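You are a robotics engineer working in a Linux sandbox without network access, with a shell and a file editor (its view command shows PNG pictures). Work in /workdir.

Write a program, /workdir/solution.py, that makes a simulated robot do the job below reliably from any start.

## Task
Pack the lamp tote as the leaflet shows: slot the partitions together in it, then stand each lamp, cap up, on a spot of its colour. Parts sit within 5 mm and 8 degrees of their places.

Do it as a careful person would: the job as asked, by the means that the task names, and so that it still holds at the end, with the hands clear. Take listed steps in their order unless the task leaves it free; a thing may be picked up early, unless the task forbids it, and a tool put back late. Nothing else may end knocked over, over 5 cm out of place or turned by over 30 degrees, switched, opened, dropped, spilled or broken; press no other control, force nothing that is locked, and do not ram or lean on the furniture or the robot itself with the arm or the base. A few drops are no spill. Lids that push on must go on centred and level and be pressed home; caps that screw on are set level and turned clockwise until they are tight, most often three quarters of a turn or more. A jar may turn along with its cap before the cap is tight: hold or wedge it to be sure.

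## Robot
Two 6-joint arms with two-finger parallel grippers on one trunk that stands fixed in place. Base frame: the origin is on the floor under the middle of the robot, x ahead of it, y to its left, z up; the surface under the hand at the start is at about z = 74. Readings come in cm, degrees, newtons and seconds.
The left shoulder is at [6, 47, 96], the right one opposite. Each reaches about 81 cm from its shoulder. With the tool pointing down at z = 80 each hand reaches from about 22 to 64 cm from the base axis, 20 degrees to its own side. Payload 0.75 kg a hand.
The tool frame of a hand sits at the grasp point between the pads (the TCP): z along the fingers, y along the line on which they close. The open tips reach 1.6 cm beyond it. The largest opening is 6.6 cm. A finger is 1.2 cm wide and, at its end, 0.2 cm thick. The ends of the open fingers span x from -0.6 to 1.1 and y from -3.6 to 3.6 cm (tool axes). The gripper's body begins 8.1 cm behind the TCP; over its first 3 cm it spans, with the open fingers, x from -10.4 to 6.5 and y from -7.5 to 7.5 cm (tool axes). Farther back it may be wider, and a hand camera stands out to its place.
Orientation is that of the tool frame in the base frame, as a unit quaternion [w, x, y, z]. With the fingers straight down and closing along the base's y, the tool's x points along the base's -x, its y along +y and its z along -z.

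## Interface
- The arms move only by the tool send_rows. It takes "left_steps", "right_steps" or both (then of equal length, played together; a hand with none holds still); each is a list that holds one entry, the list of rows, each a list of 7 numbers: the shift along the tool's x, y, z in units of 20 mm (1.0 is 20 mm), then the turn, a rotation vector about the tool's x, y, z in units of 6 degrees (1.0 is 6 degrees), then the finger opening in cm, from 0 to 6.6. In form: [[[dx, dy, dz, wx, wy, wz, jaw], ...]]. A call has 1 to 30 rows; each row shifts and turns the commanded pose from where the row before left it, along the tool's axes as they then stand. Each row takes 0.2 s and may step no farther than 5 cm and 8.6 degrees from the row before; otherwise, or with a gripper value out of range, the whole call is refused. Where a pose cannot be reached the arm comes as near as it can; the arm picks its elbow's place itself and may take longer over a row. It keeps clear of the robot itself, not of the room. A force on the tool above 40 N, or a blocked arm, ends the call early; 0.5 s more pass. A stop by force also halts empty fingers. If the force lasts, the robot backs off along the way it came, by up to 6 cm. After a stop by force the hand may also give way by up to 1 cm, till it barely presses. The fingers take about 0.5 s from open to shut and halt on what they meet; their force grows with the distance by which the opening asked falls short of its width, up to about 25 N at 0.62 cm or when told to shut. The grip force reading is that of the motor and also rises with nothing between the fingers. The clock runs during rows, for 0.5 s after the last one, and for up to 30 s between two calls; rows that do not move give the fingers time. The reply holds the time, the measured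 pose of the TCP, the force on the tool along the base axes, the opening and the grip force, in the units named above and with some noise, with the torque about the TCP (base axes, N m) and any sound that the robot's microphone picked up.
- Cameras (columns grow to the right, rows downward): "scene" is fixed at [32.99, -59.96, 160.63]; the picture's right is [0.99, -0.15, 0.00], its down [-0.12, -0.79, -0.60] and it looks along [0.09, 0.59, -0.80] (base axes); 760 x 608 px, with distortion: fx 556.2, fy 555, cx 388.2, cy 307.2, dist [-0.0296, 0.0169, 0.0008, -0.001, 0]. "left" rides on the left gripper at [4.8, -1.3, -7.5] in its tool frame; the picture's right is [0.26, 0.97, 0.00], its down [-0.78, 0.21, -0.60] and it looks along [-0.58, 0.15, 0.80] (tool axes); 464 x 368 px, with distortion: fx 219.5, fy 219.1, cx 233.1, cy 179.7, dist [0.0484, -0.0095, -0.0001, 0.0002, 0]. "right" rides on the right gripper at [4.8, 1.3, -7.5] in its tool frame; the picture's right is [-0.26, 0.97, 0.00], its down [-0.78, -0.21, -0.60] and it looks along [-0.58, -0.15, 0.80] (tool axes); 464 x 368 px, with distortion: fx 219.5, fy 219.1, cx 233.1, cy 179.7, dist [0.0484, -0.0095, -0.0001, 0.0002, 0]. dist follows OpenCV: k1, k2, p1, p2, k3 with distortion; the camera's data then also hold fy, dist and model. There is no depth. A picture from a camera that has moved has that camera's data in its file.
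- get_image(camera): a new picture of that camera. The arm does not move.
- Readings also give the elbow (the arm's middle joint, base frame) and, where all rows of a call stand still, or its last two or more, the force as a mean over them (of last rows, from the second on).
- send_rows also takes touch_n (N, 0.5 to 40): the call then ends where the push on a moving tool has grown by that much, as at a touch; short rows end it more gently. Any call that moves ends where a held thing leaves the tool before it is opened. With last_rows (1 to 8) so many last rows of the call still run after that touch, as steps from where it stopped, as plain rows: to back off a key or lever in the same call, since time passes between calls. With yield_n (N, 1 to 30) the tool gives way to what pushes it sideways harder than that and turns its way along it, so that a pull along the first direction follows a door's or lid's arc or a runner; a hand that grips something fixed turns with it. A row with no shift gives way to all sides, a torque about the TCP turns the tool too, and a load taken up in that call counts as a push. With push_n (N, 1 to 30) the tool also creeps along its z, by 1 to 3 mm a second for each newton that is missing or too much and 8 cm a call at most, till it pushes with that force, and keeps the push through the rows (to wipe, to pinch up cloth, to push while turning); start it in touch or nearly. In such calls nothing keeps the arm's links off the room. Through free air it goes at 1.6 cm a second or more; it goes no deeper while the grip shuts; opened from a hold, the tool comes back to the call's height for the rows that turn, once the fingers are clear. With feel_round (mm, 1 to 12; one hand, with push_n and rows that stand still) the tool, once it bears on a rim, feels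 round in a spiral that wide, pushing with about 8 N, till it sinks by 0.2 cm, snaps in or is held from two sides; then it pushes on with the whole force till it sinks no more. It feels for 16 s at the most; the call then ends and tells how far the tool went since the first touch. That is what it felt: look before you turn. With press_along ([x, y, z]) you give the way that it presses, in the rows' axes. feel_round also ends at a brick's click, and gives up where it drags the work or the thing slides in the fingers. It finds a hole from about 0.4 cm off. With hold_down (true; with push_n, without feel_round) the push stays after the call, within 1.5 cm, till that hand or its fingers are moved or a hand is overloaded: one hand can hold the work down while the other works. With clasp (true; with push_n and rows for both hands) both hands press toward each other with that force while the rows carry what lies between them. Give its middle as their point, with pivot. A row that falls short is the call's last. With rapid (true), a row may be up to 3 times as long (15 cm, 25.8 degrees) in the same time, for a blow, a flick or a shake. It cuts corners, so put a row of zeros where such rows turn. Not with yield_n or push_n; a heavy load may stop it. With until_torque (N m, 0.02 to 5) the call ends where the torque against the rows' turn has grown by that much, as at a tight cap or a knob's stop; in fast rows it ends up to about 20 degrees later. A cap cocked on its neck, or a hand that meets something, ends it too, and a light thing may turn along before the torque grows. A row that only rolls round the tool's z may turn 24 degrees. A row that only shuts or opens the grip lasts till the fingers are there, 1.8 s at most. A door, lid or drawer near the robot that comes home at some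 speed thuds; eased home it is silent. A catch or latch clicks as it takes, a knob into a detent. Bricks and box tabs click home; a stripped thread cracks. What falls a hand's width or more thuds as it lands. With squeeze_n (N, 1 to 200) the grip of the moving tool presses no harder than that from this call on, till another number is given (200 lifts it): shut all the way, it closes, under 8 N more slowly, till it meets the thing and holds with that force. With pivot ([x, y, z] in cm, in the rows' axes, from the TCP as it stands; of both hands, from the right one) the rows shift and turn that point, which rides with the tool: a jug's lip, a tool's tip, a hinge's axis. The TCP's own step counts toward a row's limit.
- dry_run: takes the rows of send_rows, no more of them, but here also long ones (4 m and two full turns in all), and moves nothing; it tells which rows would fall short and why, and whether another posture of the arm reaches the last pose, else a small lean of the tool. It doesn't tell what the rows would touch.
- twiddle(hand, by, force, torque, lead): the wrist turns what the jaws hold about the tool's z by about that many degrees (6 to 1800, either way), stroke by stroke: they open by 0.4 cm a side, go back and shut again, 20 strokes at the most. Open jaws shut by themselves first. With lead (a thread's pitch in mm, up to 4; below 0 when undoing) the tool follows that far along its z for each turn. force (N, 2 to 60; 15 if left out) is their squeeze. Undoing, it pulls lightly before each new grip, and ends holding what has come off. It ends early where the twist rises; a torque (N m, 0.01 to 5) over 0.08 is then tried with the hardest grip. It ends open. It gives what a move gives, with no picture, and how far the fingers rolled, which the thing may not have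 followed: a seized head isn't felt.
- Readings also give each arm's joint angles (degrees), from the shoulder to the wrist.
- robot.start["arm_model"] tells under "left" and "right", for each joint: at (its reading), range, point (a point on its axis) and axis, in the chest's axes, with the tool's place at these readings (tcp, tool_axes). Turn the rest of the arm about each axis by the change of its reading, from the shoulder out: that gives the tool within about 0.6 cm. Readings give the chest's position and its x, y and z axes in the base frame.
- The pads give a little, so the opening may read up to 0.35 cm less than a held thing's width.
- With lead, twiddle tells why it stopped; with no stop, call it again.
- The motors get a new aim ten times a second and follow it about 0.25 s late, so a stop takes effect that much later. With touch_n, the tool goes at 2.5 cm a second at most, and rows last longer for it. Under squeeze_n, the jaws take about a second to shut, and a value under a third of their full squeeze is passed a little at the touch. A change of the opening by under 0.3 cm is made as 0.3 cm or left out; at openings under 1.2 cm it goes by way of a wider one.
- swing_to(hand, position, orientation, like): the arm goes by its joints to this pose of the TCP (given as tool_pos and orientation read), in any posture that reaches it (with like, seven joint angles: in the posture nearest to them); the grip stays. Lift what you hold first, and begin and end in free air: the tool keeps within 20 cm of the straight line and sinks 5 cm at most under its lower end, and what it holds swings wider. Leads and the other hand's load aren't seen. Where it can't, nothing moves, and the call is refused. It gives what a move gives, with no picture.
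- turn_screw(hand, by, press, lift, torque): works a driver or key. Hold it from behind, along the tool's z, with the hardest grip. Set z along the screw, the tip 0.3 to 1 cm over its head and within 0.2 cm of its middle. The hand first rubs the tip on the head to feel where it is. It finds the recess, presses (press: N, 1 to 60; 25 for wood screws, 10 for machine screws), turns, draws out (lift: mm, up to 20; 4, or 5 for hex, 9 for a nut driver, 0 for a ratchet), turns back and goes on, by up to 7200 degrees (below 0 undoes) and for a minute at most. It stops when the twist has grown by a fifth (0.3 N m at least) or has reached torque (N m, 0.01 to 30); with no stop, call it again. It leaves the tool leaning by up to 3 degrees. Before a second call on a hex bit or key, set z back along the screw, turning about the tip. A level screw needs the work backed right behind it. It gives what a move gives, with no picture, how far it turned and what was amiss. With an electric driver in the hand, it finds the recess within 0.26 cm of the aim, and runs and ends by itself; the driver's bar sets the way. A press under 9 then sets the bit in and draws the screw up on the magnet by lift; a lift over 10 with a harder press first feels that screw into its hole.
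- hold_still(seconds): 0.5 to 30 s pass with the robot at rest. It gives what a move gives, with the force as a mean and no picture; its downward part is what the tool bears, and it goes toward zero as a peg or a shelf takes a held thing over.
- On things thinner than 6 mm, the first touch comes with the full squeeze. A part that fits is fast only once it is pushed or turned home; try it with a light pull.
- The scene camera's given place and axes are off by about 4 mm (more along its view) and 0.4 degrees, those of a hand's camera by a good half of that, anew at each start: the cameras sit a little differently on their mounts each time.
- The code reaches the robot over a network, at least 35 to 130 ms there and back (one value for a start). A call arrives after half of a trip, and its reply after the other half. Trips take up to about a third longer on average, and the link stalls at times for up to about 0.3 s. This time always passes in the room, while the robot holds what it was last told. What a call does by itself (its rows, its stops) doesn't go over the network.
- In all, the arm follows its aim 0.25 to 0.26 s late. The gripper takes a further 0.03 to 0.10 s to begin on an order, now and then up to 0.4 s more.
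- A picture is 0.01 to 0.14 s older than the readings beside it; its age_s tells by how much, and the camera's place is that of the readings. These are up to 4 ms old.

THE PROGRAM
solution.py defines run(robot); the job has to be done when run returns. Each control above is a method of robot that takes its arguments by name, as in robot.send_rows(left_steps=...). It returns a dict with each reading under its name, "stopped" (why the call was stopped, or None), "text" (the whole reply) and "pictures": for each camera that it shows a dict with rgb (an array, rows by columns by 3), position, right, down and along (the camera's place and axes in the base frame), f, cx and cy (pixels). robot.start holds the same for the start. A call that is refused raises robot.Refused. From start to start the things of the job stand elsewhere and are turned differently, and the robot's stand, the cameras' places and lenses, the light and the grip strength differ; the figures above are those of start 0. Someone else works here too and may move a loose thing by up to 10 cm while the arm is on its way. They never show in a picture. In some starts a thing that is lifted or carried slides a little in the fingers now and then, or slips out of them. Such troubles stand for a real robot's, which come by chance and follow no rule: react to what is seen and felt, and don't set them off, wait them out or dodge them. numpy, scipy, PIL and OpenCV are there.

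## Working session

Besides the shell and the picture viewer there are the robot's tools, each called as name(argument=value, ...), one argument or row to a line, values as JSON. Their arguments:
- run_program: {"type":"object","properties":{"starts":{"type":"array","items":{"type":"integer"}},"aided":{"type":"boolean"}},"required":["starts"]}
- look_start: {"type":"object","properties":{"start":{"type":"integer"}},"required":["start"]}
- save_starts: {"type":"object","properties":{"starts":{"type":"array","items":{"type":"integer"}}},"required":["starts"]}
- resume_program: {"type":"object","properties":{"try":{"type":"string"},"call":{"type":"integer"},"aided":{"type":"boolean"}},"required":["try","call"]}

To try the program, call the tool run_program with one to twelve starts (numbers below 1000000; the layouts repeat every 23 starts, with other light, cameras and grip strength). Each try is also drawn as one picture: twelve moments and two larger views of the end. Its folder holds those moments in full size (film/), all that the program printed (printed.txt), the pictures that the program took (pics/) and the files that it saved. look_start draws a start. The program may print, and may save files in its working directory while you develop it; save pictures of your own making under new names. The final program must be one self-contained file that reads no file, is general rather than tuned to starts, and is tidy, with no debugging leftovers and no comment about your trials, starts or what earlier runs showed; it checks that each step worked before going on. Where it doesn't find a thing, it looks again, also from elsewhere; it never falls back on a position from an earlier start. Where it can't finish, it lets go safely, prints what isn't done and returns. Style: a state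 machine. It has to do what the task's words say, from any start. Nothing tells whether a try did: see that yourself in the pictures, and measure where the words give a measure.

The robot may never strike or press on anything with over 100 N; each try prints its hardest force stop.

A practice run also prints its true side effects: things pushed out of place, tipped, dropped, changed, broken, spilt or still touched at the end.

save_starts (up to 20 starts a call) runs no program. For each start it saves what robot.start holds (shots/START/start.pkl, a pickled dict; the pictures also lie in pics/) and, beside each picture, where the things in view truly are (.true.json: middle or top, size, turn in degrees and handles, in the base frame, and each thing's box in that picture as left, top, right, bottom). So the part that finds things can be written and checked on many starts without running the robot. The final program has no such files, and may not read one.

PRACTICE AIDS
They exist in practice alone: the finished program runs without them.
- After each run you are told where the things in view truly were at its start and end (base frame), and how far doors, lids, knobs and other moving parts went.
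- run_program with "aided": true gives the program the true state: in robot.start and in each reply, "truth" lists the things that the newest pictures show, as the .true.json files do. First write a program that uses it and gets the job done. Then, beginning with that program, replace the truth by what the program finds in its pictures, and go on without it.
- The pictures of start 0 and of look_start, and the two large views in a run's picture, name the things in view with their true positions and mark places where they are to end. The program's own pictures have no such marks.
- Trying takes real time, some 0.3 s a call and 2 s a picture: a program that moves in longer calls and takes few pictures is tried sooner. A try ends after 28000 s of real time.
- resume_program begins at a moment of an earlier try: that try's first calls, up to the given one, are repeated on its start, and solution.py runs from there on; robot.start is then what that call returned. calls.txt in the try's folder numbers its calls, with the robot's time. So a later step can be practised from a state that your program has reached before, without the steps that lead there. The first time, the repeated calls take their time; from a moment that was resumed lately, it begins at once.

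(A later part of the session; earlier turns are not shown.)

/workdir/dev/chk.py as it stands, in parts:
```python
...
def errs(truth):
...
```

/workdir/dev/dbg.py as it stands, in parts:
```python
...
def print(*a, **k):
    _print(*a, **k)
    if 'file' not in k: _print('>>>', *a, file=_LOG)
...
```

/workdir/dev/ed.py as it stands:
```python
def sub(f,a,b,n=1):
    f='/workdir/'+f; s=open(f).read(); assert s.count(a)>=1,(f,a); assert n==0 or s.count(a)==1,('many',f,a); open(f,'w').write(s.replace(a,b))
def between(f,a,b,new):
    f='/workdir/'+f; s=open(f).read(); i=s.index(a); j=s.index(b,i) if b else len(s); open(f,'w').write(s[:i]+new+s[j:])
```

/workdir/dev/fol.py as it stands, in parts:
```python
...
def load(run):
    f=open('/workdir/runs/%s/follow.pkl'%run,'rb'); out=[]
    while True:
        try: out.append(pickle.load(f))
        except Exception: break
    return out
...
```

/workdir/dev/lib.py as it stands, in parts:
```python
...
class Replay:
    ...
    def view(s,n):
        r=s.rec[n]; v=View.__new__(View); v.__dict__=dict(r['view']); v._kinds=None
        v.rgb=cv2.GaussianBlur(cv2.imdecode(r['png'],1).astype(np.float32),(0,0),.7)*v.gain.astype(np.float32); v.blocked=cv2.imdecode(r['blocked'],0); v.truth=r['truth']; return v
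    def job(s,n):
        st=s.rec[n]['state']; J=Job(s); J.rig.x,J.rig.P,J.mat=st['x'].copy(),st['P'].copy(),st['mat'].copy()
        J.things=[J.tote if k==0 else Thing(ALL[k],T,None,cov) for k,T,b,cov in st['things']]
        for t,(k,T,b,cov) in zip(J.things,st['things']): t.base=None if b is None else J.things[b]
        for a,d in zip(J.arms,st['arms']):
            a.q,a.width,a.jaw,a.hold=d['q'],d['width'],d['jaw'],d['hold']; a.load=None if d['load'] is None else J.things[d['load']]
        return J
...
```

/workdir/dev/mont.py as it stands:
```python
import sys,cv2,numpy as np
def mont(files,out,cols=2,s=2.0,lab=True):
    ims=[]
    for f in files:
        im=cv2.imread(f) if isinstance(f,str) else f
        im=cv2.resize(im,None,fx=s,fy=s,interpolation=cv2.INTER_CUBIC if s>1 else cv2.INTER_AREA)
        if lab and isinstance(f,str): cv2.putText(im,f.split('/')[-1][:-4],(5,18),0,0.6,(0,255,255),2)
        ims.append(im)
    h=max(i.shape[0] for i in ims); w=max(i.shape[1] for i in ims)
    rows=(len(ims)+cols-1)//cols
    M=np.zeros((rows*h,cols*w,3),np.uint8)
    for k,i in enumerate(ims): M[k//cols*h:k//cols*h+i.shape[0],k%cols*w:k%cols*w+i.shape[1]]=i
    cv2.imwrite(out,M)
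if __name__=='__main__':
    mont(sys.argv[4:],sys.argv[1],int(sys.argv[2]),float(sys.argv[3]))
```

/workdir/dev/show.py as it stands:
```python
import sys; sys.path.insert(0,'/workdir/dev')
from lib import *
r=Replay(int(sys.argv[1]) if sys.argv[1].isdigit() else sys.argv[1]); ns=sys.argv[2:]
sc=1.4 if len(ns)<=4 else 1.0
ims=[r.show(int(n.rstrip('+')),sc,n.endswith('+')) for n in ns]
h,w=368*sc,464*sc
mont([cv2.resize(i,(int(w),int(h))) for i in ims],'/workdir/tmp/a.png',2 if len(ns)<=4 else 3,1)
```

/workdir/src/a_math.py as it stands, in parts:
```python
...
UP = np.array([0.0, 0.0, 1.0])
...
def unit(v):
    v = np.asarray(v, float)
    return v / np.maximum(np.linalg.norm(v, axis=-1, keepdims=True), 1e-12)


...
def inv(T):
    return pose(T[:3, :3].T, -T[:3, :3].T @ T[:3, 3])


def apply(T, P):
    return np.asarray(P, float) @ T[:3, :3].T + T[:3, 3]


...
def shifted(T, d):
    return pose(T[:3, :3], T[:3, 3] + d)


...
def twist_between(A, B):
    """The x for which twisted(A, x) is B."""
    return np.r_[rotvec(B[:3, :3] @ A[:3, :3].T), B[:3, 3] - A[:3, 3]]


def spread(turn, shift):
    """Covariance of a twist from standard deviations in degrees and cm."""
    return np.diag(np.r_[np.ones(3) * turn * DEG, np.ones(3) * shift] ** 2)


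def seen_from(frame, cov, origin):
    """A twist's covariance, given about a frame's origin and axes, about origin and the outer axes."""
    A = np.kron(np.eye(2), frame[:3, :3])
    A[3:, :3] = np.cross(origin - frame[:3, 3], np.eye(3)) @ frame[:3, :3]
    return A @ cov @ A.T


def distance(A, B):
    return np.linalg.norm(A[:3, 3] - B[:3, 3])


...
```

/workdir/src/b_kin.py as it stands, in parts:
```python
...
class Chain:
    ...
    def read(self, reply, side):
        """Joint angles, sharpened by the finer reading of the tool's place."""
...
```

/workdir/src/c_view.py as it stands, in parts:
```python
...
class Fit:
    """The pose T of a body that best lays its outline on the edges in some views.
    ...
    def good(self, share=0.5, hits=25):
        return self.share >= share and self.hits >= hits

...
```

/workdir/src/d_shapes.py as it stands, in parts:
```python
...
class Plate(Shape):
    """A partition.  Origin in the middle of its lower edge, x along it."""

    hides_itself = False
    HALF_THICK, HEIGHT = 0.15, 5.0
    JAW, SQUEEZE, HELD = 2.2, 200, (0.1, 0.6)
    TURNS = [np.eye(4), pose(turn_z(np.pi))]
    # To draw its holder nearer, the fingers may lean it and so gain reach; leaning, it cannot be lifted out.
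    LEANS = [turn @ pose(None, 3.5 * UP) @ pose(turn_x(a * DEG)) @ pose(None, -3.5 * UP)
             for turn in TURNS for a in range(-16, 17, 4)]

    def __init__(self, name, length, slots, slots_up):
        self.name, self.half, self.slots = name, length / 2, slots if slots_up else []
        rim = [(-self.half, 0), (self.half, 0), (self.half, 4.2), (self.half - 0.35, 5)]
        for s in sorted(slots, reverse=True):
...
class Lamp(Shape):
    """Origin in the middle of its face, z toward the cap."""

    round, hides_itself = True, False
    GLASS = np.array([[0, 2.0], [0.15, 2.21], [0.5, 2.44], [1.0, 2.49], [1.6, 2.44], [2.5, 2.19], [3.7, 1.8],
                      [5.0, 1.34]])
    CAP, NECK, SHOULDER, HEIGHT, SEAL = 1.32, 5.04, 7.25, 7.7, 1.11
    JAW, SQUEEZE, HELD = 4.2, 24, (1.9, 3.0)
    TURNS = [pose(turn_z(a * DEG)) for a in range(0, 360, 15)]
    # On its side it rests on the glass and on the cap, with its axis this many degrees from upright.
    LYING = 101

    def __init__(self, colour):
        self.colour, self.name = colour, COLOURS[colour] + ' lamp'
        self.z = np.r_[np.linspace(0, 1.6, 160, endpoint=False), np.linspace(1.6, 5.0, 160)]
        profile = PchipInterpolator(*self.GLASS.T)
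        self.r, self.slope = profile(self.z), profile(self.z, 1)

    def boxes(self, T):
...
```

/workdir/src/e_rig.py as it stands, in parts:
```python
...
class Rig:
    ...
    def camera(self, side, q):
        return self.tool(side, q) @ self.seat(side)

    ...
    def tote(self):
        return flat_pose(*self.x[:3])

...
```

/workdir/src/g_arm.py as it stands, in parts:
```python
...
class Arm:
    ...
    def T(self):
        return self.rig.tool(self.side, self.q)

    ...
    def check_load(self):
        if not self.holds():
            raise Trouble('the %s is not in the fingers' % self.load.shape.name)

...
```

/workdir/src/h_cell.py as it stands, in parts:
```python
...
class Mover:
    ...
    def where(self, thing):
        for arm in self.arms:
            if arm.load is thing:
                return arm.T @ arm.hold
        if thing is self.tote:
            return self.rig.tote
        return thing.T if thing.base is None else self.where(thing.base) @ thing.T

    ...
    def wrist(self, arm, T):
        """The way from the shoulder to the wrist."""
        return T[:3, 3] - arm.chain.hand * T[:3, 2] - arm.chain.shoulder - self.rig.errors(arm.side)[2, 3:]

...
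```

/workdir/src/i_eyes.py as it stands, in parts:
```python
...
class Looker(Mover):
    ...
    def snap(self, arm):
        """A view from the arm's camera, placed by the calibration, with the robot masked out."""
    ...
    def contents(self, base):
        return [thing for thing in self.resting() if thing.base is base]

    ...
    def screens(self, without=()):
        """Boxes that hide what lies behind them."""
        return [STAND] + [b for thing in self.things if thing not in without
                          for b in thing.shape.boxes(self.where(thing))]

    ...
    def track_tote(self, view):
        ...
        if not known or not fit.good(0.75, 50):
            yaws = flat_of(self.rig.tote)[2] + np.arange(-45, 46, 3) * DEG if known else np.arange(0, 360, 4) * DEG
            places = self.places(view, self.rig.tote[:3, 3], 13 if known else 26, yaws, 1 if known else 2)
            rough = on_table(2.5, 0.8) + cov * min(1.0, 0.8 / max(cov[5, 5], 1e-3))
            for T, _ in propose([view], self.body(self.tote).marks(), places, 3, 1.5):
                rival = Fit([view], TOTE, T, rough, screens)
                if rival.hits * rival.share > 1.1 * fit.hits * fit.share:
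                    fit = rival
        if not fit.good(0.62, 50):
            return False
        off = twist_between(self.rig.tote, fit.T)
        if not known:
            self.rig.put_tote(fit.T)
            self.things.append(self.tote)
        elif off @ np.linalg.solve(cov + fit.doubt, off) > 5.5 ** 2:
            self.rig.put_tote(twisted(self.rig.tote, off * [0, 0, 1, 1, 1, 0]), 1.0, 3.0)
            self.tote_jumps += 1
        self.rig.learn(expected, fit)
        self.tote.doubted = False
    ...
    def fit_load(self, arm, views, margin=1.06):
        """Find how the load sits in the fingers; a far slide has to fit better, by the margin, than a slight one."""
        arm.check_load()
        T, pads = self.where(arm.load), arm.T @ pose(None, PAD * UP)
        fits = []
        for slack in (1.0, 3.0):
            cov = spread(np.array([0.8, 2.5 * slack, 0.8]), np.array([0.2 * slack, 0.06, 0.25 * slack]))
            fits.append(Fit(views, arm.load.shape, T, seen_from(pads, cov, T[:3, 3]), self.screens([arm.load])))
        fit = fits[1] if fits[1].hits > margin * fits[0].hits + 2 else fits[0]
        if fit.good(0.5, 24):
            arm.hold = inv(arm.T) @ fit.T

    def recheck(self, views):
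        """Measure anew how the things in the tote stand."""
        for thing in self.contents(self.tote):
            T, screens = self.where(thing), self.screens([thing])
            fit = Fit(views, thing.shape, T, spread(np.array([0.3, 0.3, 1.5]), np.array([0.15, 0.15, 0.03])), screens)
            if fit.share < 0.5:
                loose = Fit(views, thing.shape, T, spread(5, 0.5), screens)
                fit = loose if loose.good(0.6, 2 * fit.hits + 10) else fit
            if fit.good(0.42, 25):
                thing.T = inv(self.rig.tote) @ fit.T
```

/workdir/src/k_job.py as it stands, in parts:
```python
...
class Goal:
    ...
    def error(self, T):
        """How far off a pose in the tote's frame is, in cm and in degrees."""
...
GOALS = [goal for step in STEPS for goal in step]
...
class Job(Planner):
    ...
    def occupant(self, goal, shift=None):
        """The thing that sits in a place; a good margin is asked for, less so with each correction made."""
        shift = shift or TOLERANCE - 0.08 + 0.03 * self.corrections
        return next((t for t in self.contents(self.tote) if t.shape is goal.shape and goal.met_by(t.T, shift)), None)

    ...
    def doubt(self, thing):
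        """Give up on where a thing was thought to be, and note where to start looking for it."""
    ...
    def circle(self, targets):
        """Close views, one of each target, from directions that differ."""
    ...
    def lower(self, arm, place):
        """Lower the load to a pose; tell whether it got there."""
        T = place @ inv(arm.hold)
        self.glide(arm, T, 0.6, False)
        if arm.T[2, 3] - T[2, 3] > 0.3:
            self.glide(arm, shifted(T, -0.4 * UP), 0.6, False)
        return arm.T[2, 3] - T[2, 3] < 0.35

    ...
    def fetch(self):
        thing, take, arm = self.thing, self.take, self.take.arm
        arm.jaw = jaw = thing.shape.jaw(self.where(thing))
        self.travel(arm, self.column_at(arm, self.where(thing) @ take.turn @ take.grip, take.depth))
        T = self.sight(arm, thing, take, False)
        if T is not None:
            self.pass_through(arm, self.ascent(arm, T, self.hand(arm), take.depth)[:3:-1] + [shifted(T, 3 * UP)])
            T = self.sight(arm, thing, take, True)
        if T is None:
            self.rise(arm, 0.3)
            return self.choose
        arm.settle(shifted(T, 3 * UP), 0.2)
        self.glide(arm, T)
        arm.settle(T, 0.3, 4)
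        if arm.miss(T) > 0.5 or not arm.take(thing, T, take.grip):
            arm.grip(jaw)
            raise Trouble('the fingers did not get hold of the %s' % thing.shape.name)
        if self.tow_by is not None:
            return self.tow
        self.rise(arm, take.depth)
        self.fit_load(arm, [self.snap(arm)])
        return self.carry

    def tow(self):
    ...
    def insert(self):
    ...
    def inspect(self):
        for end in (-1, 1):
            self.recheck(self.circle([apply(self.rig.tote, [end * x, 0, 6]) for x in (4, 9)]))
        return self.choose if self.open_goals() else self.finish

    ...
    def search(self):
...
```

```bash
cd /workdir && python dev/show.py 021_start53 97+ 99+ 100+ && cp tmp/a.png tmp/b.png && python dev/show.py 021_start49 62+ 63+ 64+ && python -c "
import cv2,numpy as np
a,b=cv2.imread('/workdir/tmp/a.png'),cv2.imread('/workdir/tmp/b.png'); print(a.shape,b.shape); cv2.imwrite('/workdir/tmp/a.png',np.vstack([b,a]))"; sed -n 150,311p src/c_view.py
```

```text
(1030, 1298, 3) (1030, 1298, 3)

    def __init__(self):
        self.rows = []

    def points(self, P, tangent, inward, contrast, noise=0.5):
        P = np.atleast_2d(P)
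        parts = [np.broadcast_to(x, P.shape) for x in (P, tangent, inward, contrast)]
        self.rows.append(np.hstack(parts + [np.full((len(P), 1), noise)]))

    def line(self, a, b, inward, contrast, noise=0.5, step=0.5):
        a, b = np.array(a, float), np.array(b, float)
        n = max(1, int(np.linalg.norm(b - a) / step))
        self.points(a + (b - a) * ((np.arange(n) + 0.5) / n)[:, None], unit(b - a), inward, contrast, noise)

    def table(self):
        return np.vstack(self.rows) if self.rows else np.zeros((0, 13))


def box(T, low, high):
    return T, np.array(low, float), np.array(high, float)


def hidden(eye, P, boxes):
    """Which points one of the boxes hides from the eye."""
    out = np.zeros(len(P), bool)
    for T, low, high in boxes:
        Ti = inv(T)
        e = apply(Ti, eye)
        d = apply(Ti, P) - e
        d[abs(d) < 1e-9] = 1e-9
        a, b = (low + 0.02 - e) / d, (high - 0.02 - e) / d
        enter, leave = np.minimum(a, b).max(1), np.maximum(a, b).min(1)
        out |= (enter < leave) & (leave > 0) & (enter < 1)
    return out


class Probe:
    """A body's outline laid over a view, with the edge strength along each sample's normal."""

    STEP = 0.5

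    def __init__(self, view, shape, T, boxes, reach):
        eye = view.T[:3, 3]
        S = shape.outline(apply(inv(T), eye)).table()
        P = apply(T, S[:, :3])
        keep = view.sees(P) & ~hidden(eye, P, list(boxes) + (shape.boxes(T) if shape.hides_itself else []))
        S, P = S[keep], P[keep]
        uv = view.project(P)
        along = unit(view.project(P + 0.02 * S[:, 3:6] @ T[:3, :3].T) - uv)
        normal = along[:, ::-1] * [1, -1]
        inward = view.project(P + 0.02 * S[:, 6:9] @ T[:3, :3].T) - uv
        normal *= np.where((normal * inward).sum(1) < 0, -1, 1)[:, None]
        gradient = np.stack([((view.project(P + 0.01 * e) - uv) * normal).sum(1) / 0.01 for e in np.eye(3)], 1)
        self.J = np.hstack([np.cross(P - T[:3, 3], gradient), gradient])
        self.noise, self.uv, self.normal, self.samples, self.n = S[:, 12], uv, normal, S, len(S)
        self.s = np.arange(-reach - 1, reach + 1.01, self.STEP)
        self.strength = np.zeros((self.n, len(self.s)))
        if self.n:
            offsets = np.r_[self.s[0] - self.STEP, self.s, self.s[-1] + self.STEP]
            Q = (uv[:, None] + normal[:, None] * offsets[:, None])
            profile = sum(cv2.remap(view.rgb, (Q + t * along[:, None]).astype(np.float32), None,
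                                    cv2.INTER_LINEAR, borderMode=cv2.BORDER_REPLICATE)
                          for t in (-1.2, 0, 1.2)) / 3
            value = (profile * S[:, None, 9:12]).sum(-1)
            level = profile[:, 1:-1].mean(-1) + 25
            self.strength = (value[:, 2:] - value[:, :-2]) / level * view.lookup(view.blocked, Q[:, 1:-1])[1]

    def scores(self, twists, blur):
        """Mean edge evidence with the body moved by each twist."""
        evidence = ramp(self.strength, 0.015, 0.06).astype(np.float32)
        evidence = cv2.GaussianBlur(evidence, (0, 1), blur / self.STEP, sigmaY=0.01)
        k = np.rint((twists @ self.J.T - self.s[0]) / self.STEP).astype(int)
        ok = (k >= 0) & (k < len(self.s))
        return (evidence[np.arange(self.n), np.clip(k, 0, len(self.s) - 1)] * ok).mean(1)

    def matches(self, width):
        """Offset of the likeliest edge on each normal, and how clear it is (0 to 1)."""
        D = self.strength
        peak = (D[:, 1:-1] >= D[:, :-2]) & (D[:, 1:-1] > D[:, 2:]) & (D[:, 1:-1] > 0.018)
        merit = peak * np.minimum(D[:, 1:-1], 0.1) * np.exp(-0.5 * (self.s[1:-1] / width) ** 2)
        k, i = merit.argmax(1) + 1, np.arange(self.n)
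        a, b, c = D[i, k - 1], D[i, k], D[i, k + 1]
        fine = np.clip(0.5 * (a - c) / np.minimum(a - 2 * b + c, -1e-9), -0.5, 0.5)
        return self.s[k] + fine * self.STEP, (merit.max(1) > 0) * ramp(b, 0.01, 0.05)


class Fit:
    """The pose T of a body that best lays its outline on the edges in some views.

    cov is the doubt of the first guess as a twist.  With private set, each camera may also be off
    by its view's doubt.  share is the part of the outline in sight that found its edge.
    """

    CORRELATED = 8.0

    def __init__(self, views, shape, guess, cov, boxes=(), private=False, search=True):
        self.views, self.shape, self.boxes, self.guess = views, shape, boxes, guess
        self.cov = cov + 1e-10 * np.eye(6)
        self.private = private
        self.x = np.zeros(6 + 6 * len(views))
        self.prior = np.zeros((len(self.x), len(self.x)))
        self.prior[:6, :6] = np.linalg.inv(self.cov)
        for k, view in enumerate(views):
            doubt = seen_from(view.T, view.doubt, guess[:3, 3]) * private
            self.prior[6 + 6 * k:12 + 6 * k, 6 + 6 * k:12 + 6 * k] = np.linalg.inv(doubt + 1e-12 * np.eye(6))
        if search:
            self.search()
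        for width in (2.5, 1.8, 1.3, 1.1):
            self.refine(width)
        self.T = twisted(guess, self.x[:6])

    def good(self, share=0.5, hits=25):
        return self.share >= share and self.hits >= hits

    def seen_pose(self, k):
        return twisted(self.guess, self.x[:6] + self.x[6 + 6 * k:12 + 6 * k])

    def probes(self, reach):
        return [Probe(v, self.shape, self.seen_pose(k), self.boxes, reach) for k, v in enumerate(self.views)]

    def search(self):
        """Narrow a cloud of twists drawn from the doubt down to the best supported one."""
        probes = [p for p in self.probes(14) if p.n]
        if not probes:
            return
        total = sum(p.n for p in probes)
        pixels = max(np.sqrt(np.median(((p.J @ self.cov) * p.J).sum(1))) for p in probes)
        rng = np.random.default_rng(0)
        root = np.linalg.cholesky(self.cov)
        cloud = np.vstack([np.zeros(6), rng.normal(size=(900, 6)) * 1.3])
        for scale in (0.45, 0.25, 0.14, 0.08):
            blur = float(np.clip(pixels * scale, 0.6, 3.0))
            score = sum(p.scores(cloud @ root.T, blur) * p.n for p in probes) / total
            best = cloud[np.argsort(0.003 * (cloud ** 2).sum(1) - score)[:25]]
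            cloud = np.vstack([best, np.repeat(best, 16, 0) + rng.normal(size=(400, 6)) * scale])
        self.x[:6] = root @ best[0]

    def refine(self, width):
        probes = self.probes(2.5 * width)
        J, found, clear, noise = np.zeros((0, len(self.x))), [], [], []
        for k, probe in enumerate(probes):
            rows = np.zeros((probe.n, len(self.x)))
            rows[:, :6] = rows[:, 6 + 6 * k:12 + 6 * k] = probe.J
            offset, weight = probe.matches(width)
            J, found = np.vstack([J, rows]), np.r_[found, offset]
            clear, noise = np.r_[clear, weight], np.r_[noise, probe.noise]
        step = np.zeros(len(self.x))
        for _ in range(5):
            miss = found - J @ step
            weight = clear / (1 + (miss / (0.5 * width)) ** 2) ** 2 / noise ** 2 / self.CORRELATED
            data = J.T @ (J * weight[:, None])
            step = np.linalg.solve(data + self.prior, J.T @ (weight * found) - self.prior @ self.x)
        self.x = self.x + step
        hits = (clear > 0.2) & (abs(found - J @ step) < np.maximum(1.0, 0.08 * np.linalg.norm(J[:, 3:6], axis=1)))
        self.hits, self.seen = int(hits.sum()), len(hits)
        self.share = self.hits / max(self.seen, 1)
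        self.merit = self.hits * self.share ** 2
        self.info = data[:6, :6]
        self.pull = J[:, :6].T @ (weight * (found - J @ step))
        self.doubt = np.linalg.inv(data + self.prior)[:6, :6]
```

View /workdir/tmp/a.png

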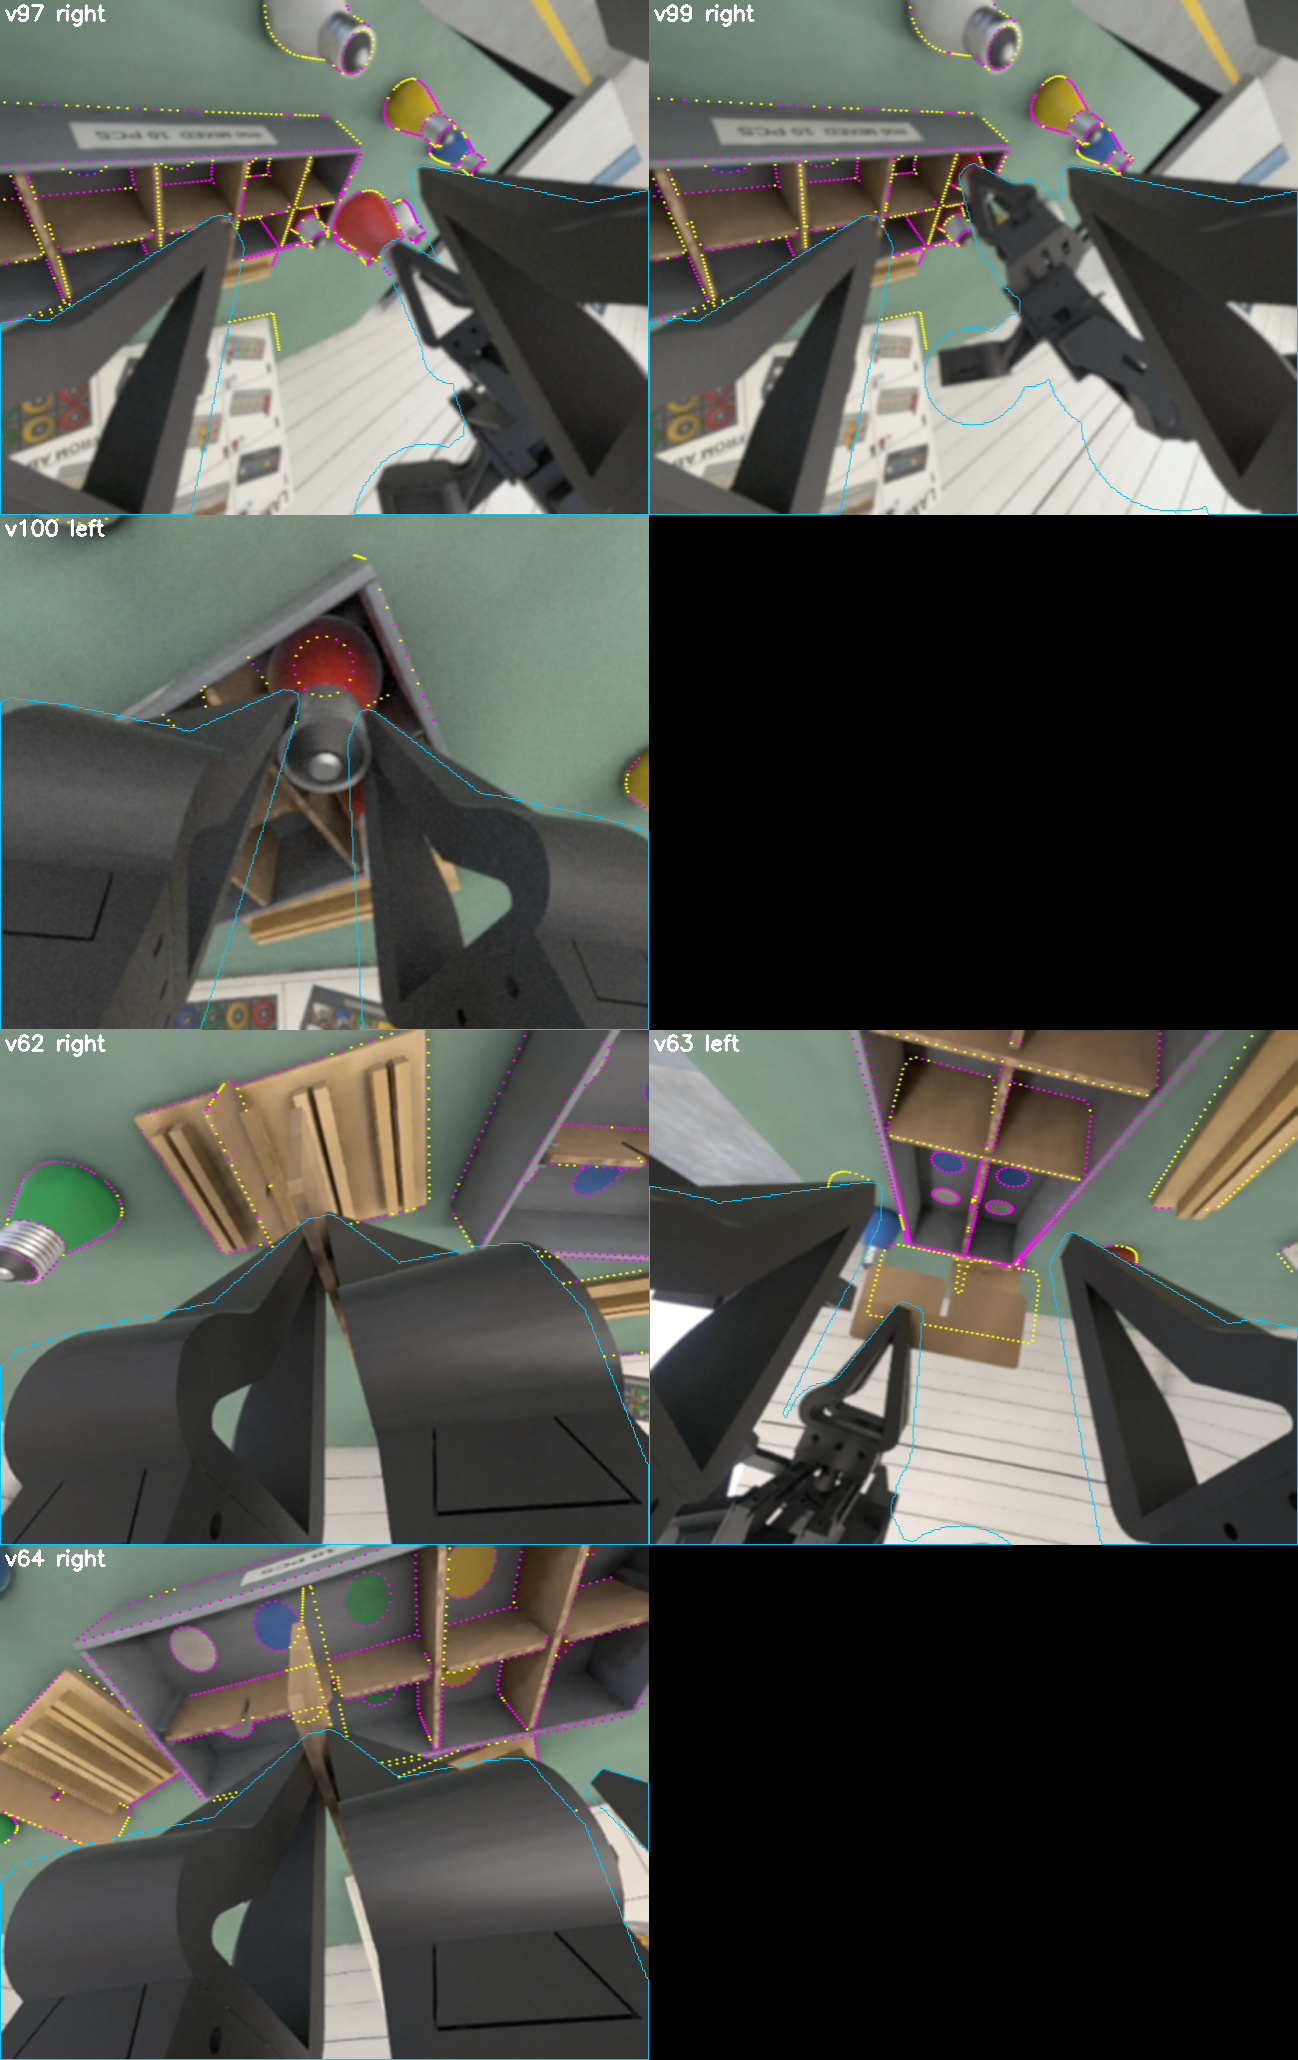

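```bash
cd /workdir && cat > tmp/st3.py <<'E'
import sys,glob,re; sys.path.insert(0,'/workdir/dev')
from lib import *
for d in sorted(glob.glob('runs/019_*')+glob.glob('runs/021_*')):
    r=Replay(d.split('/')[1]); n=len(r.rec); J=r.job(n-1); V=[r.view(k) for k in range(n-4,n)]
    for v in V: v.T=J.rig.camera(v.side,v.q)
    out=[];fake=[]
    for t in sorted(J.contents(J.tote),key=lambda t:(t.shape.round,t.T[0,3])):
        f=Fit(V,t.shape,J.where(t),spread(np.array([0.3, 0.3, 1.5]), np.array([0.15, 0.15, 0.03])),J.screens([t]))
        out.append('%d/%d'%(f.hits,100*f.share))
    print(d[5:],' '.join(out))
E
python tmp/st3.py; python dev/show.py 021_start53 180+ 181+ 182+ 183+
```

```text
019_start0 80/59 115/62 120/45 52/48 74/62 59/44 77/43 108/52 70/54 99/48 67/49 79/48 57/48 61/63 32/52
019_start11 22/44 45/56 153/75 128/70 88/77 66/58 36/59 54/50 67/52 93/65 118/61 57/47 73/49 82/81 56/75
019_start13 57/50 94/51 161/58 101/56 94/60 57/53 76/46 98/62 130/61 121/59 90/54 96/60 79/51 63/69 87/70
019_start14 103/74 91/49 122/55 88/70 78/84 118/55 36/41 81/77 140/73 105/59 121/67 87/54 59/51 49/63 88/58
019_start15 94/66 105/87 151/63 67/59 109/89 79/75 59/59 97/88 100/64 100/57 104/55 94/61 124/68 88/68 89/67
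019_start16 62/51 92/52 182/57 108/59 104/67 65/61 84/49 103/49 107/66 109/57 92/45 109/58 109/60 103/69 75/66
019_start17 75/56 86/65 193/65 108/63 102/62 89/54 42/51 99/56 72/60 75/40 113/62 88/48 110/53 66/57 111/64
019_start6 111/79 99/64 175/67 85/74 69/70 68/59 110/64 131/70 125/79 78/50 118/62 82/53 59/46 77/74 46/62
021_start41 23/36 72/53 163/65 136/69 107/88 61/53 65/56 94/55 76/59 99/58 131/69 85/50 92/61 91/69 84/73
021_start45 16/30 46/45 139/59 108/76 84/56 45/52 35/43 80/49 62/45 118/57 89/44 91/47 87/53 55/78 88/73
021_start48 99/71 84/60 153/65 78/75 104/81 89/54 42/53 64/59 132/69 102/64 114/56 75/55 114/67 73/66 107/76
021_start49 95/76 101/80 156/71 70/67 89/90 95/57 43/57 124/66 91/71 114/64 104/52 72/48 92/53 91/68 85/75
021_start50 59/47 81/48 168/60 111/60 98/67 52/47 96/54 84/53 111/52 77/41 112/54 85/50 78/53 68/60 86/68
021_start51 27/40 59/63 87/56 95/76 87/74 74/66 62/53 79/54 96/60 92/53 130/69 95/53 102/57 74/74 97/77
021_start53 106/67 78/62 154/50 41/35 73/52 83/53 82/60 118/56 93/55 95/45 93/48 88/39 99/43 61/52 78/58
021_start56 28/41 50/55 140/62 127/67 88/70 58/55 79/57 95/55 58/55 111/54 127/68 74/56 111/62 79/77 38/64
```

View /workdir/tmp/a.png

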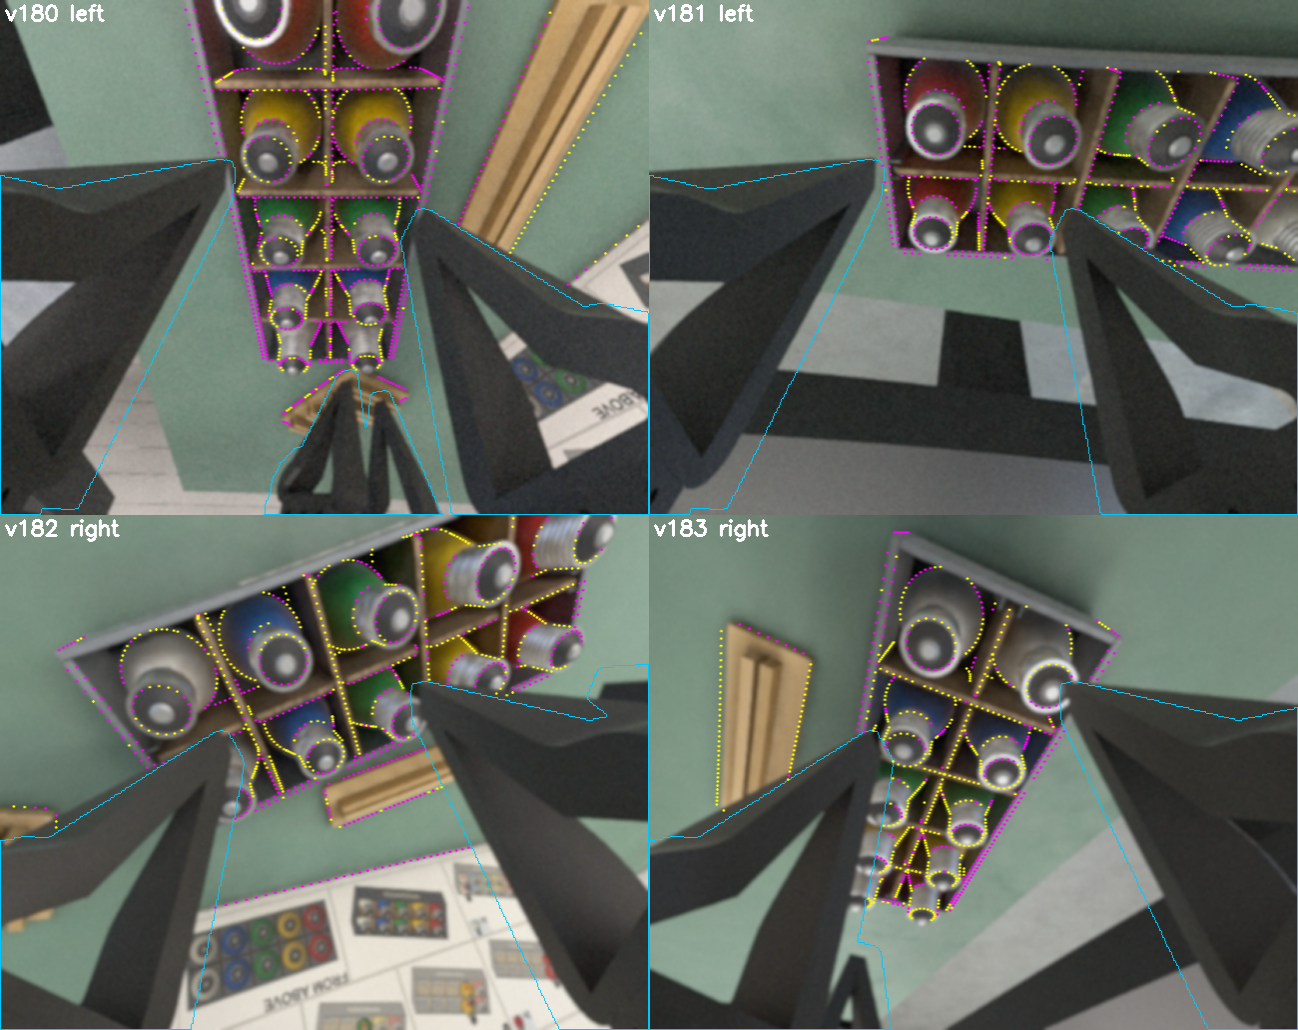

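```bash
cd /workdir && cat > tmp/st4.py <<'E'
import sys,glob,re; sys.path.insert(0,'/workdir/dev')
from lib import *
A=[];B=[]
for d in sorted(glob.glob('runs/019_*')+glob.glob('runs/021_*'))[::2]:
    r=Replay(d.split('/')[1]); L=open(d+'/log.txt').read().split('\n')
    for i,l in enumerate(L):
        if l.startswith('   packed') and ' tote ' in L[i-2] and ' tote ' in L[i-1] and 'grip' in L[i-3]:
            ns=[int(re.search(r'v(\d+)',L[k]).group(1)) for k in (i-2,i-1)]
            J=r.job(min(ns[1]+1,len(r.rec)-1)); V=[r.view(k) for k in ns]
            if not 5<=len(J.contents(J.tote))<15 or len(J.contents(J.tote))%3: continue
            for v in V: v.T=J.rig.camera(v.side,v.q)
            for g in GOALS[5:]:
                t=J.occupant(g,0.6)
                f=Fit(V,g.shape,J.rig.tote@g.T,spread(np.array([0.3, 0.3, 1.5]), np.array([0.15, 0.15, 0.03])),J.screens([t]))
                if f.seen>50: (A if t else B).append(f.share)
print(len(A),np.percentile(A,[0,1,5,50,100]),len(B),np.percentile(B,[0,50,75,90,95,100]))
E
python tmp/st4.py
```

```text
63 [0.37  0.397 0.448 0.586 0.753] 77 [0.017 0.075 0.112 0.14  0.162 0.271]
```

```bash
cd /workdir && cat > tmp/st5.py <<'E'
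import sys,glob,re; sys.path.insert(0,'/workdir/dev')
from chk import *
R=[]
for d in sorted(glob.glob('runs/019_*')+glob.glob('runs/021_*')):
    r=Replay(d.split('/')[1]); n=len(r.rec); e={}
    for x in r.rec: e.update(errs(x['truth'] or []))
    V=[r.view(k) for k in range(n-4,n)]; Jl=r.job(n-1); res=[]
    for mode in range(3):
        J=r.job(n-4); J.rig=Jl.rig
        for v in V: v.T=J.rig.camera(v.side,v.q)
        if mode==1: J.recheck(V[:2]); J.recheck(V[2:])
        if mode==2: J.recheck(V)
        res.append([(lambda t:(apply(t.T,3.85*UP)-apply(g.T,3.85*UP)-e[k][1])[:2])(min(J.contents(J.tote),key=lambda t:g.error(t.T)[0]+9*(t.shape is not g.shape))) for k,g in enumerate(GOALS) if k>=5])
    R.append(res)
R=np.array(R)
for m in range(3):
    X=R[:,m].reshape(-1,2); print(m,X.mean(0),X.std(0),np.linalg.norm(X,axis=1).max())
E
python tmp/st5.py
```

```text
0 [ 0.001 -0.022] [0.067 0.076] 0.21609995563961518
1 [-0.005 -0.024] [0.063 0.078] 0.20952953274251102
2 [-0.004 -0.022] [0.062 0.073] 0.20609558465280944
```

```bash
cd /workdir && python - <<'E'
import sys; sys.path.insert(0,'dev')
from ed import *
sub('src/i_eyes.py','''        """Measure anew how the things in the tote stand."""
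        for thing in self.contents(self.tote):''','''        """Measure anew how the things in the tote stand; return those whose places look empty."""
        gone = []
        for thing in self.contents(self.tote):''')
sub('src/i_eyes.py','''                thing.T = inv(self.rig.tote) @ fit.T
''','''                thing.T = inv(self.rig.tote) @ fit.T
            elif fit.seen > 60 and fit.share < 0.25:
                gone.append(thing)
        return gone
''')
sub('src/k_job.py','''        for end in (-1, 1):
            self.recheck(self.circle([apply(self.rig.tote, [end * x, 0, 6]) for x in (4, 9)]))
''','''        for thing in self.recheck(self.circle([apply(self.rig.tote, [x, 0, 6]) for x in (-4, -9, 4, 9)])):
            if thing.shape.round:
                self.doubt(thing)
''')
sub('src/i_eyes.py','''        if not fit.good(0.62, 50):
            return False
''','''        if not fit.good(0.62, 50):
            return None if known and fit.good(0.5, 50) and distance(fit.T, self.rig.tote) < 0.4 else False
''')
between('src/i_eyes.py','''        fits = []
        for slack in (1.0, 3.0):''','''        if fit.good(0.5, 24):
            arm.hold''','''
        def attempt(slack, slide=0.0):
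            cov = spread(np.array([0.8, 2.5 * slack, 0.8]), np.array([0.2 * slack, 0.06, 0.25 * slack]))
            return Fit(views, arm.load.shape, shifted(T, slide * UP), seen_from(pads, cov, T[:3, 3]), self.screens([arm.load]))

        near, far = attempt(1), attempt(3)
        if len(views) > 1 and not (near.good() or far.good()):
            far = max(far, attempt(3, -1.5), attempt(3, 1.5), key=lambda fit: fit.hits)
        fit = far if far.hits > margin * near.hits + 2 else near
''')
sub('src/k_job.py','''        self.fit_load(arm, [self.snap(arm)])
        return self.carry
''','''        arm.check_load()
        if thing.shape.round:
            self.fit_load(arm, [self.snap(arm)])
        return self.carry
''')
sub('src/k_job.py','''        """Lower the load to a pose; tell whether it got there."""
        T = place @ inv(arm.hold)
''','''        """Lower the load to a pose; tell whether it got there."""
        T = place @ inv(arm.hold)
        T = shifted(T, -arm.load.shape.DRIFT * unit(self.wrist(arm, T) * [1, 1, 0]))
''')
sub('src/d_shapes.py','''    JAW, SQUEEZE, HELD = 4.2, 24, (1.9, 3.0)
''','''    JAW, SQUEEZE, HELD = 4.2, 24, (1.9, 3.0)
    # As it is lowered and let go it strays away from the shoulder by about this much.
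    DRIFT = 0.1
''')
sub('src/d_shapes.py','''    JAW, SQUEEZE, HELD = 2.2, 200, (0.1, 0.6)
''','''    JAW, SQUEEZE, HELD, DRIFT = 2.2, 200, (0.1, 0.6), 0.0
''')
E
grep -n "def fit_load" -A20 src/i_eyes.py; cat dev/ed.py
cat > tmp/f5.py <<'E'
import sys; sys.path.insert(0,'/workdir/dev')
from lib import *
r=Replay('021_start49'); J=r.job(63); V=[r.view(63),r.view(64)]; a=J.carrier; h=a.hold
J.fit_load(a,V); print(twist_between(a.T@h,a.T@a.hold))
E
python tmp/f5.py
```

```text
257:    def fit_load(self, arm, views, margin=1.06):
258-        """Find how the load sits in the fingers; a far slide has to fit better, by the margin, than a slight one."""
259-        arm.check_load()
260-        T, pads = self.where(arm.load), arm.T @ pose(None, PAD * UP)
261-
262-        def attempt(slack, slide=0.0):
263-            cov = spread(np.array([0.8, 2.5 * slack, 0.8]), np.array([0.2 * slack, 0.06, 0.25 * slack]))
264-            return Fit(views, arm.load.shape, shifted(T, slide * UP), seen_from(pads, cov, T[:3, 3]), self.screens([arm.load]))
265-
266-        near, far = attempt(1), attempt(3)
267-        if len(views) > 1 and not (near.good() or far.good()):
268-            far = max(far, attempt(3, -1.5), attempt(3, 1.5), key=lambda fit: fit.hits)
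269-        fit = far if far.hits > margin * near.hits + 2 else near
270-        if fit.good(0.5, 24):
271-            arm.hold = inv(arm.T) @ fit.T
272-
273-    def recheck(self, views):
274-        """Measure anew how the things in the tote stand; return those whose places look empty."""
275-        gone = []
276-        for thing in self.contents(self.tote):
277-            T, screens = self.where(thing), self.screens([thing])
def sub(f,a,b,n=1):
    f='/workdir/'+f; s=open(f).read(); assert s.count(a)>=1,(f,a); assert n==0 or s.count(a)==1,('many',f,a); open(f,'w').write(s.replace(a,b))
def between(f,a,b,new):
    f='/workdir/'+f; s=open(f).read(); i=s.index(a); j=s.index(b,i) if b else len(s); open(f,'w').write(s[:i]+new+s[j:])
[ 0.    -0.017  0.001 -0.591  0.074  1.664]
```

```bash
cd /workdir && cat > tmp/st6.py <<'E'
import glob,re,numpy as np
npl=nl=0
for d in sorted(glob.glob('runs/0*/log.txt')):
    if int(d[5:8])<8: continue
    cur=None
    for l in open(d):
        if l.startswith('FETCH'): cur=l.split()[4:6]; st='fetch'
        elif l[0].isupper(): st=l.split()[0]
        if l.startswith('   grip') and '(0,' in l:
            if '200' in l and 'width 0.' in l: npl+=1
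            else: nl+=1
        m=re.search(r'load True \S+ slid \[(.*?)\] w (\S+)(.*)',l)
        if m:
            s=np.array(m.group(1).split(),float)
            if abs(s[3:]).max()>0.55 or abs(s[:3]).max()>5: print(d[5:-8],cur,st,l.strip()[:150])
        if 'left the tool' in l and '>>>' in l: print(d[5:-8],cur,'SLIP',l[4:60])
print(npl,nl)
E
python tmp/st6.py
```

```text
012_start2 ['long', 'partition'] fetch v[21] load True 25/42 slid [-1.02 -0.67  0.5   0.74  0.09  1.15] w 0.22 est-true [ 0.36  1.13 -1.34] dyaw 1.0 tilt 1.6/0
012_start2 ['long', 'partition'] INSERT v[22, 23] load True 112/118 slid [ 0.36  5.04 -0.06 -0.77 -0.01 -1.11] w 0.22 est-true [0.43 0.69 0.01] dyaw 0.9 tilt 4.6/5
012_start3 ['red', 'lamp'] INSERT v[88, 89] load True 41/48 slid [-0.01 -5.15  0.    0.11 -0.01 -0.43] w 2.51 est-true [-0.18 -0.18  0.3 ] dyaw 0.0 tilt 5.4/4
012_start3 ['blue', 'lamp'] SLIP Trouble in fetch: the left arm was stopped: stopped in r
013_start1 ['red', 'lamp'] SLIP Trouble in fetch: the left arm was stopped: stopped in r
013_start9 ['long', 'partition'] HAND_OVER v[31, 32] load True 90/160 slid [ 0.69  7.39  0.24  0.61  0.02 -0.18] w 0.18 est-true [ 1.65  1.39 -1.25] dyaw 0.7 tilt 22.4/15
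013_start9 ['long', 'partition'] INSERT v[35, 36] load True 85/100 slid [ 0.55  7.49  0.15 -0.46 -0.05 -2.54] w 0.18 est-true [0.83 0.2  0.02] dyaw -0.0 tilt 7.4/8
017_start1 ['red', 'lamp'] INSERT v[95, 96] load True 37/45 slid [-0.14 -6.19  0.09  0.06  0.01 -0.2 ] w 2.55 est-true [-0.09  0.39  0.12] dyaw 0.0 tilt 6.4/1
017_start1 ['green', 'lamp'] INSERT v[131, 132] load True 45/58 slid [ 0.06 -5.02 -0.04  0.14 -0.01 -0.32] w 2.45 est-true [-0.01  0.28  0.12] dyaw 0.0 tilt 5.3/1
017_start12 ['green', 'lamp'] fetch v[124] load True 70/72 slid [ 0.2   0.2  -0.07  0.51 -0.    1.39] w 2.46 est-true [-0.35  0.45 -0.03] dyaw 0.0 tilt 0.6/0
017_start20 ['short', 'partition'] fetch v[40] load True 25/30 slid [-1.49  6.05  0.08  0.22  0.08  0.07] w 0.18 est-true [ 0.31  0.38 -0.28] dyaw 0.5 tilt 6.4/0
017_start20 ['short', 'partition'] INSERT v[41, 42] load True 81/96 slid [ 0.65 -6.36 -0.45 -0.19 -0.09 -0.08] w 0.18 est-true [0.35 0.06 0.03] dyaw 0.5 tilt 6.2/6
017_start20 ['yellow', 'lamp'] INSERT v[105, 106] load True 38/49 slid [-0.01 -5.1  -0.03  0.08 -0.02 -0.34] w 2.5 est-true [0.42 0.04 0.28] dyaw 0.0 tilt 5.3/1
017_start21 ['red', 'lamp'] SLIP Trouble in fetch: the left arm was stopped: stopped in r
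017_start21 ['blue', 'lamp'] SLIP Trouble in fetch: the left arm was stopped: stopped in r
017_start6 ['green', 'lamp'] SLIP Trouble in fetch: the left arm was stopped: stopped in r
018_start13 ['green', 'lamp'] fetch v[35] load True 59/76 slid [-0.16 -1.79  0.05  0.74 -0.01  1.58] w 2.4 est-true [-0.19 -0.18 -0.02] dyaw 0.0 tilt 1.8/1
019_start0 ['short', 'partition'] fetch v[51] load True 25/28 slid [-1.29 -0.37 -0.14 -0.13  0.02 -0.79] w 0.2 est-true [-0.1   0.5   0.79] dyaw 0.8 tilt 1.3/0
019_start13 ['green', 'lamp'] SLIP Trouble in fetch: the left arm was stopped: stopped in r
019_start15 ['red', 'lamp'] SLIP Trouble in fetch: the left arm was stopped: stopped in r
020_start13 ['white', 'lamp'] fetch v[31] load True 24/34 slid [-0.51  2.28  0.6  -0.1   0.05 -0.87] w 2.5 est-true [0.06 0.55 0.59] dyaw 0.0 tilt 2.4/1
020_start13 ['white', 'lamp'] INSERT v[32, 33] load True 55/86 slid [ 0.22 -3.91 -0.48 -0.02 -0.05  0.67] w 2.5 est-true [-0.35  0.01  0.1 ] dyaw 0.0 tilt 4.2/3
020_start13 ['white', 'lamp'] SLIP Trouble in set_down: the left arm was stopped: stopped i
020_start15 ['red', 'lamp'] SLIP Trouble in fetch: the left arm was stopped: stopped in r
020_start17 ['white', 'lamp'] INSERT v[80, 81] load True 68/109 slid [ 0.07 -1.55 -0.03  0.2  -0.    0.63] w 2.43 est-true [0.17 0.17 0.23] dyaw 0.0 tilt 1.7/0
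020_start17 ['white', 'lamp'] INSERT v[101, 102] load True 84/116 slid [ 0.01  1.21 -0.    0.   -0.01  0.85] w 2.43 est-true [0.04 0.14 0.01] dyaw 0.0 tilt 1.2/1
021_start45 ['short', 'partition'] fetch v[80] load True 24/32 slid [-0.25 -5.96  0.51 -0.08  0.06  1.04] w 0.17 est-true [ 0.93  0.72 -1.29] dyaw 0.0 tilt 5.5/1
021_start45 ['short', 'partition'] INSERT v[81, 82] load True 101/115 slid [-0.3   5.65 -0.25  0.07 -0.01 -1.11] w 0.17 est-true [ 0.54  0.55 -0.  ] dyaw 0.1 tilt 5.5/6
021_start48 ['short', 'partition'] fetch v[42] load True 27/35 slid [-0.99  3.93  0.46  0.5   0.13  1.57] w 0.21 est-true [ 0.51  0.97 -1.82] dyaw 0.8 tilt 4.0/1
021_start48 ['short', 'partition'] INSERT v[43, 44] load True 92/116 slid [ 0.84 -4.15  0.11 -0.33 -0.01 -1.56] w 0.21 est-true [0.14 0.76 0.03] dyaw 0.8 tilt 4.0/4
021_start49 ['short', 'partition'] fetch v[62] load True 27/30 slid [-0.55  1.6   0.66 -0.31  0.12  1.69] w 0.2 est-true [ 0.5   0.07 -1.6 ] dyaw -0.7 tilt 2.2/1
021_start49 ['short', 'partition'] INSERT v[65, 66] load True 94/116 slid [ 0.78 -1.5  -0.17  0.49 -0.02 -1.66] w 0.2 est-true [-0.08 -0.04 -0.  ] dyaw -0.4 tilt 1.8/2
209 437
```

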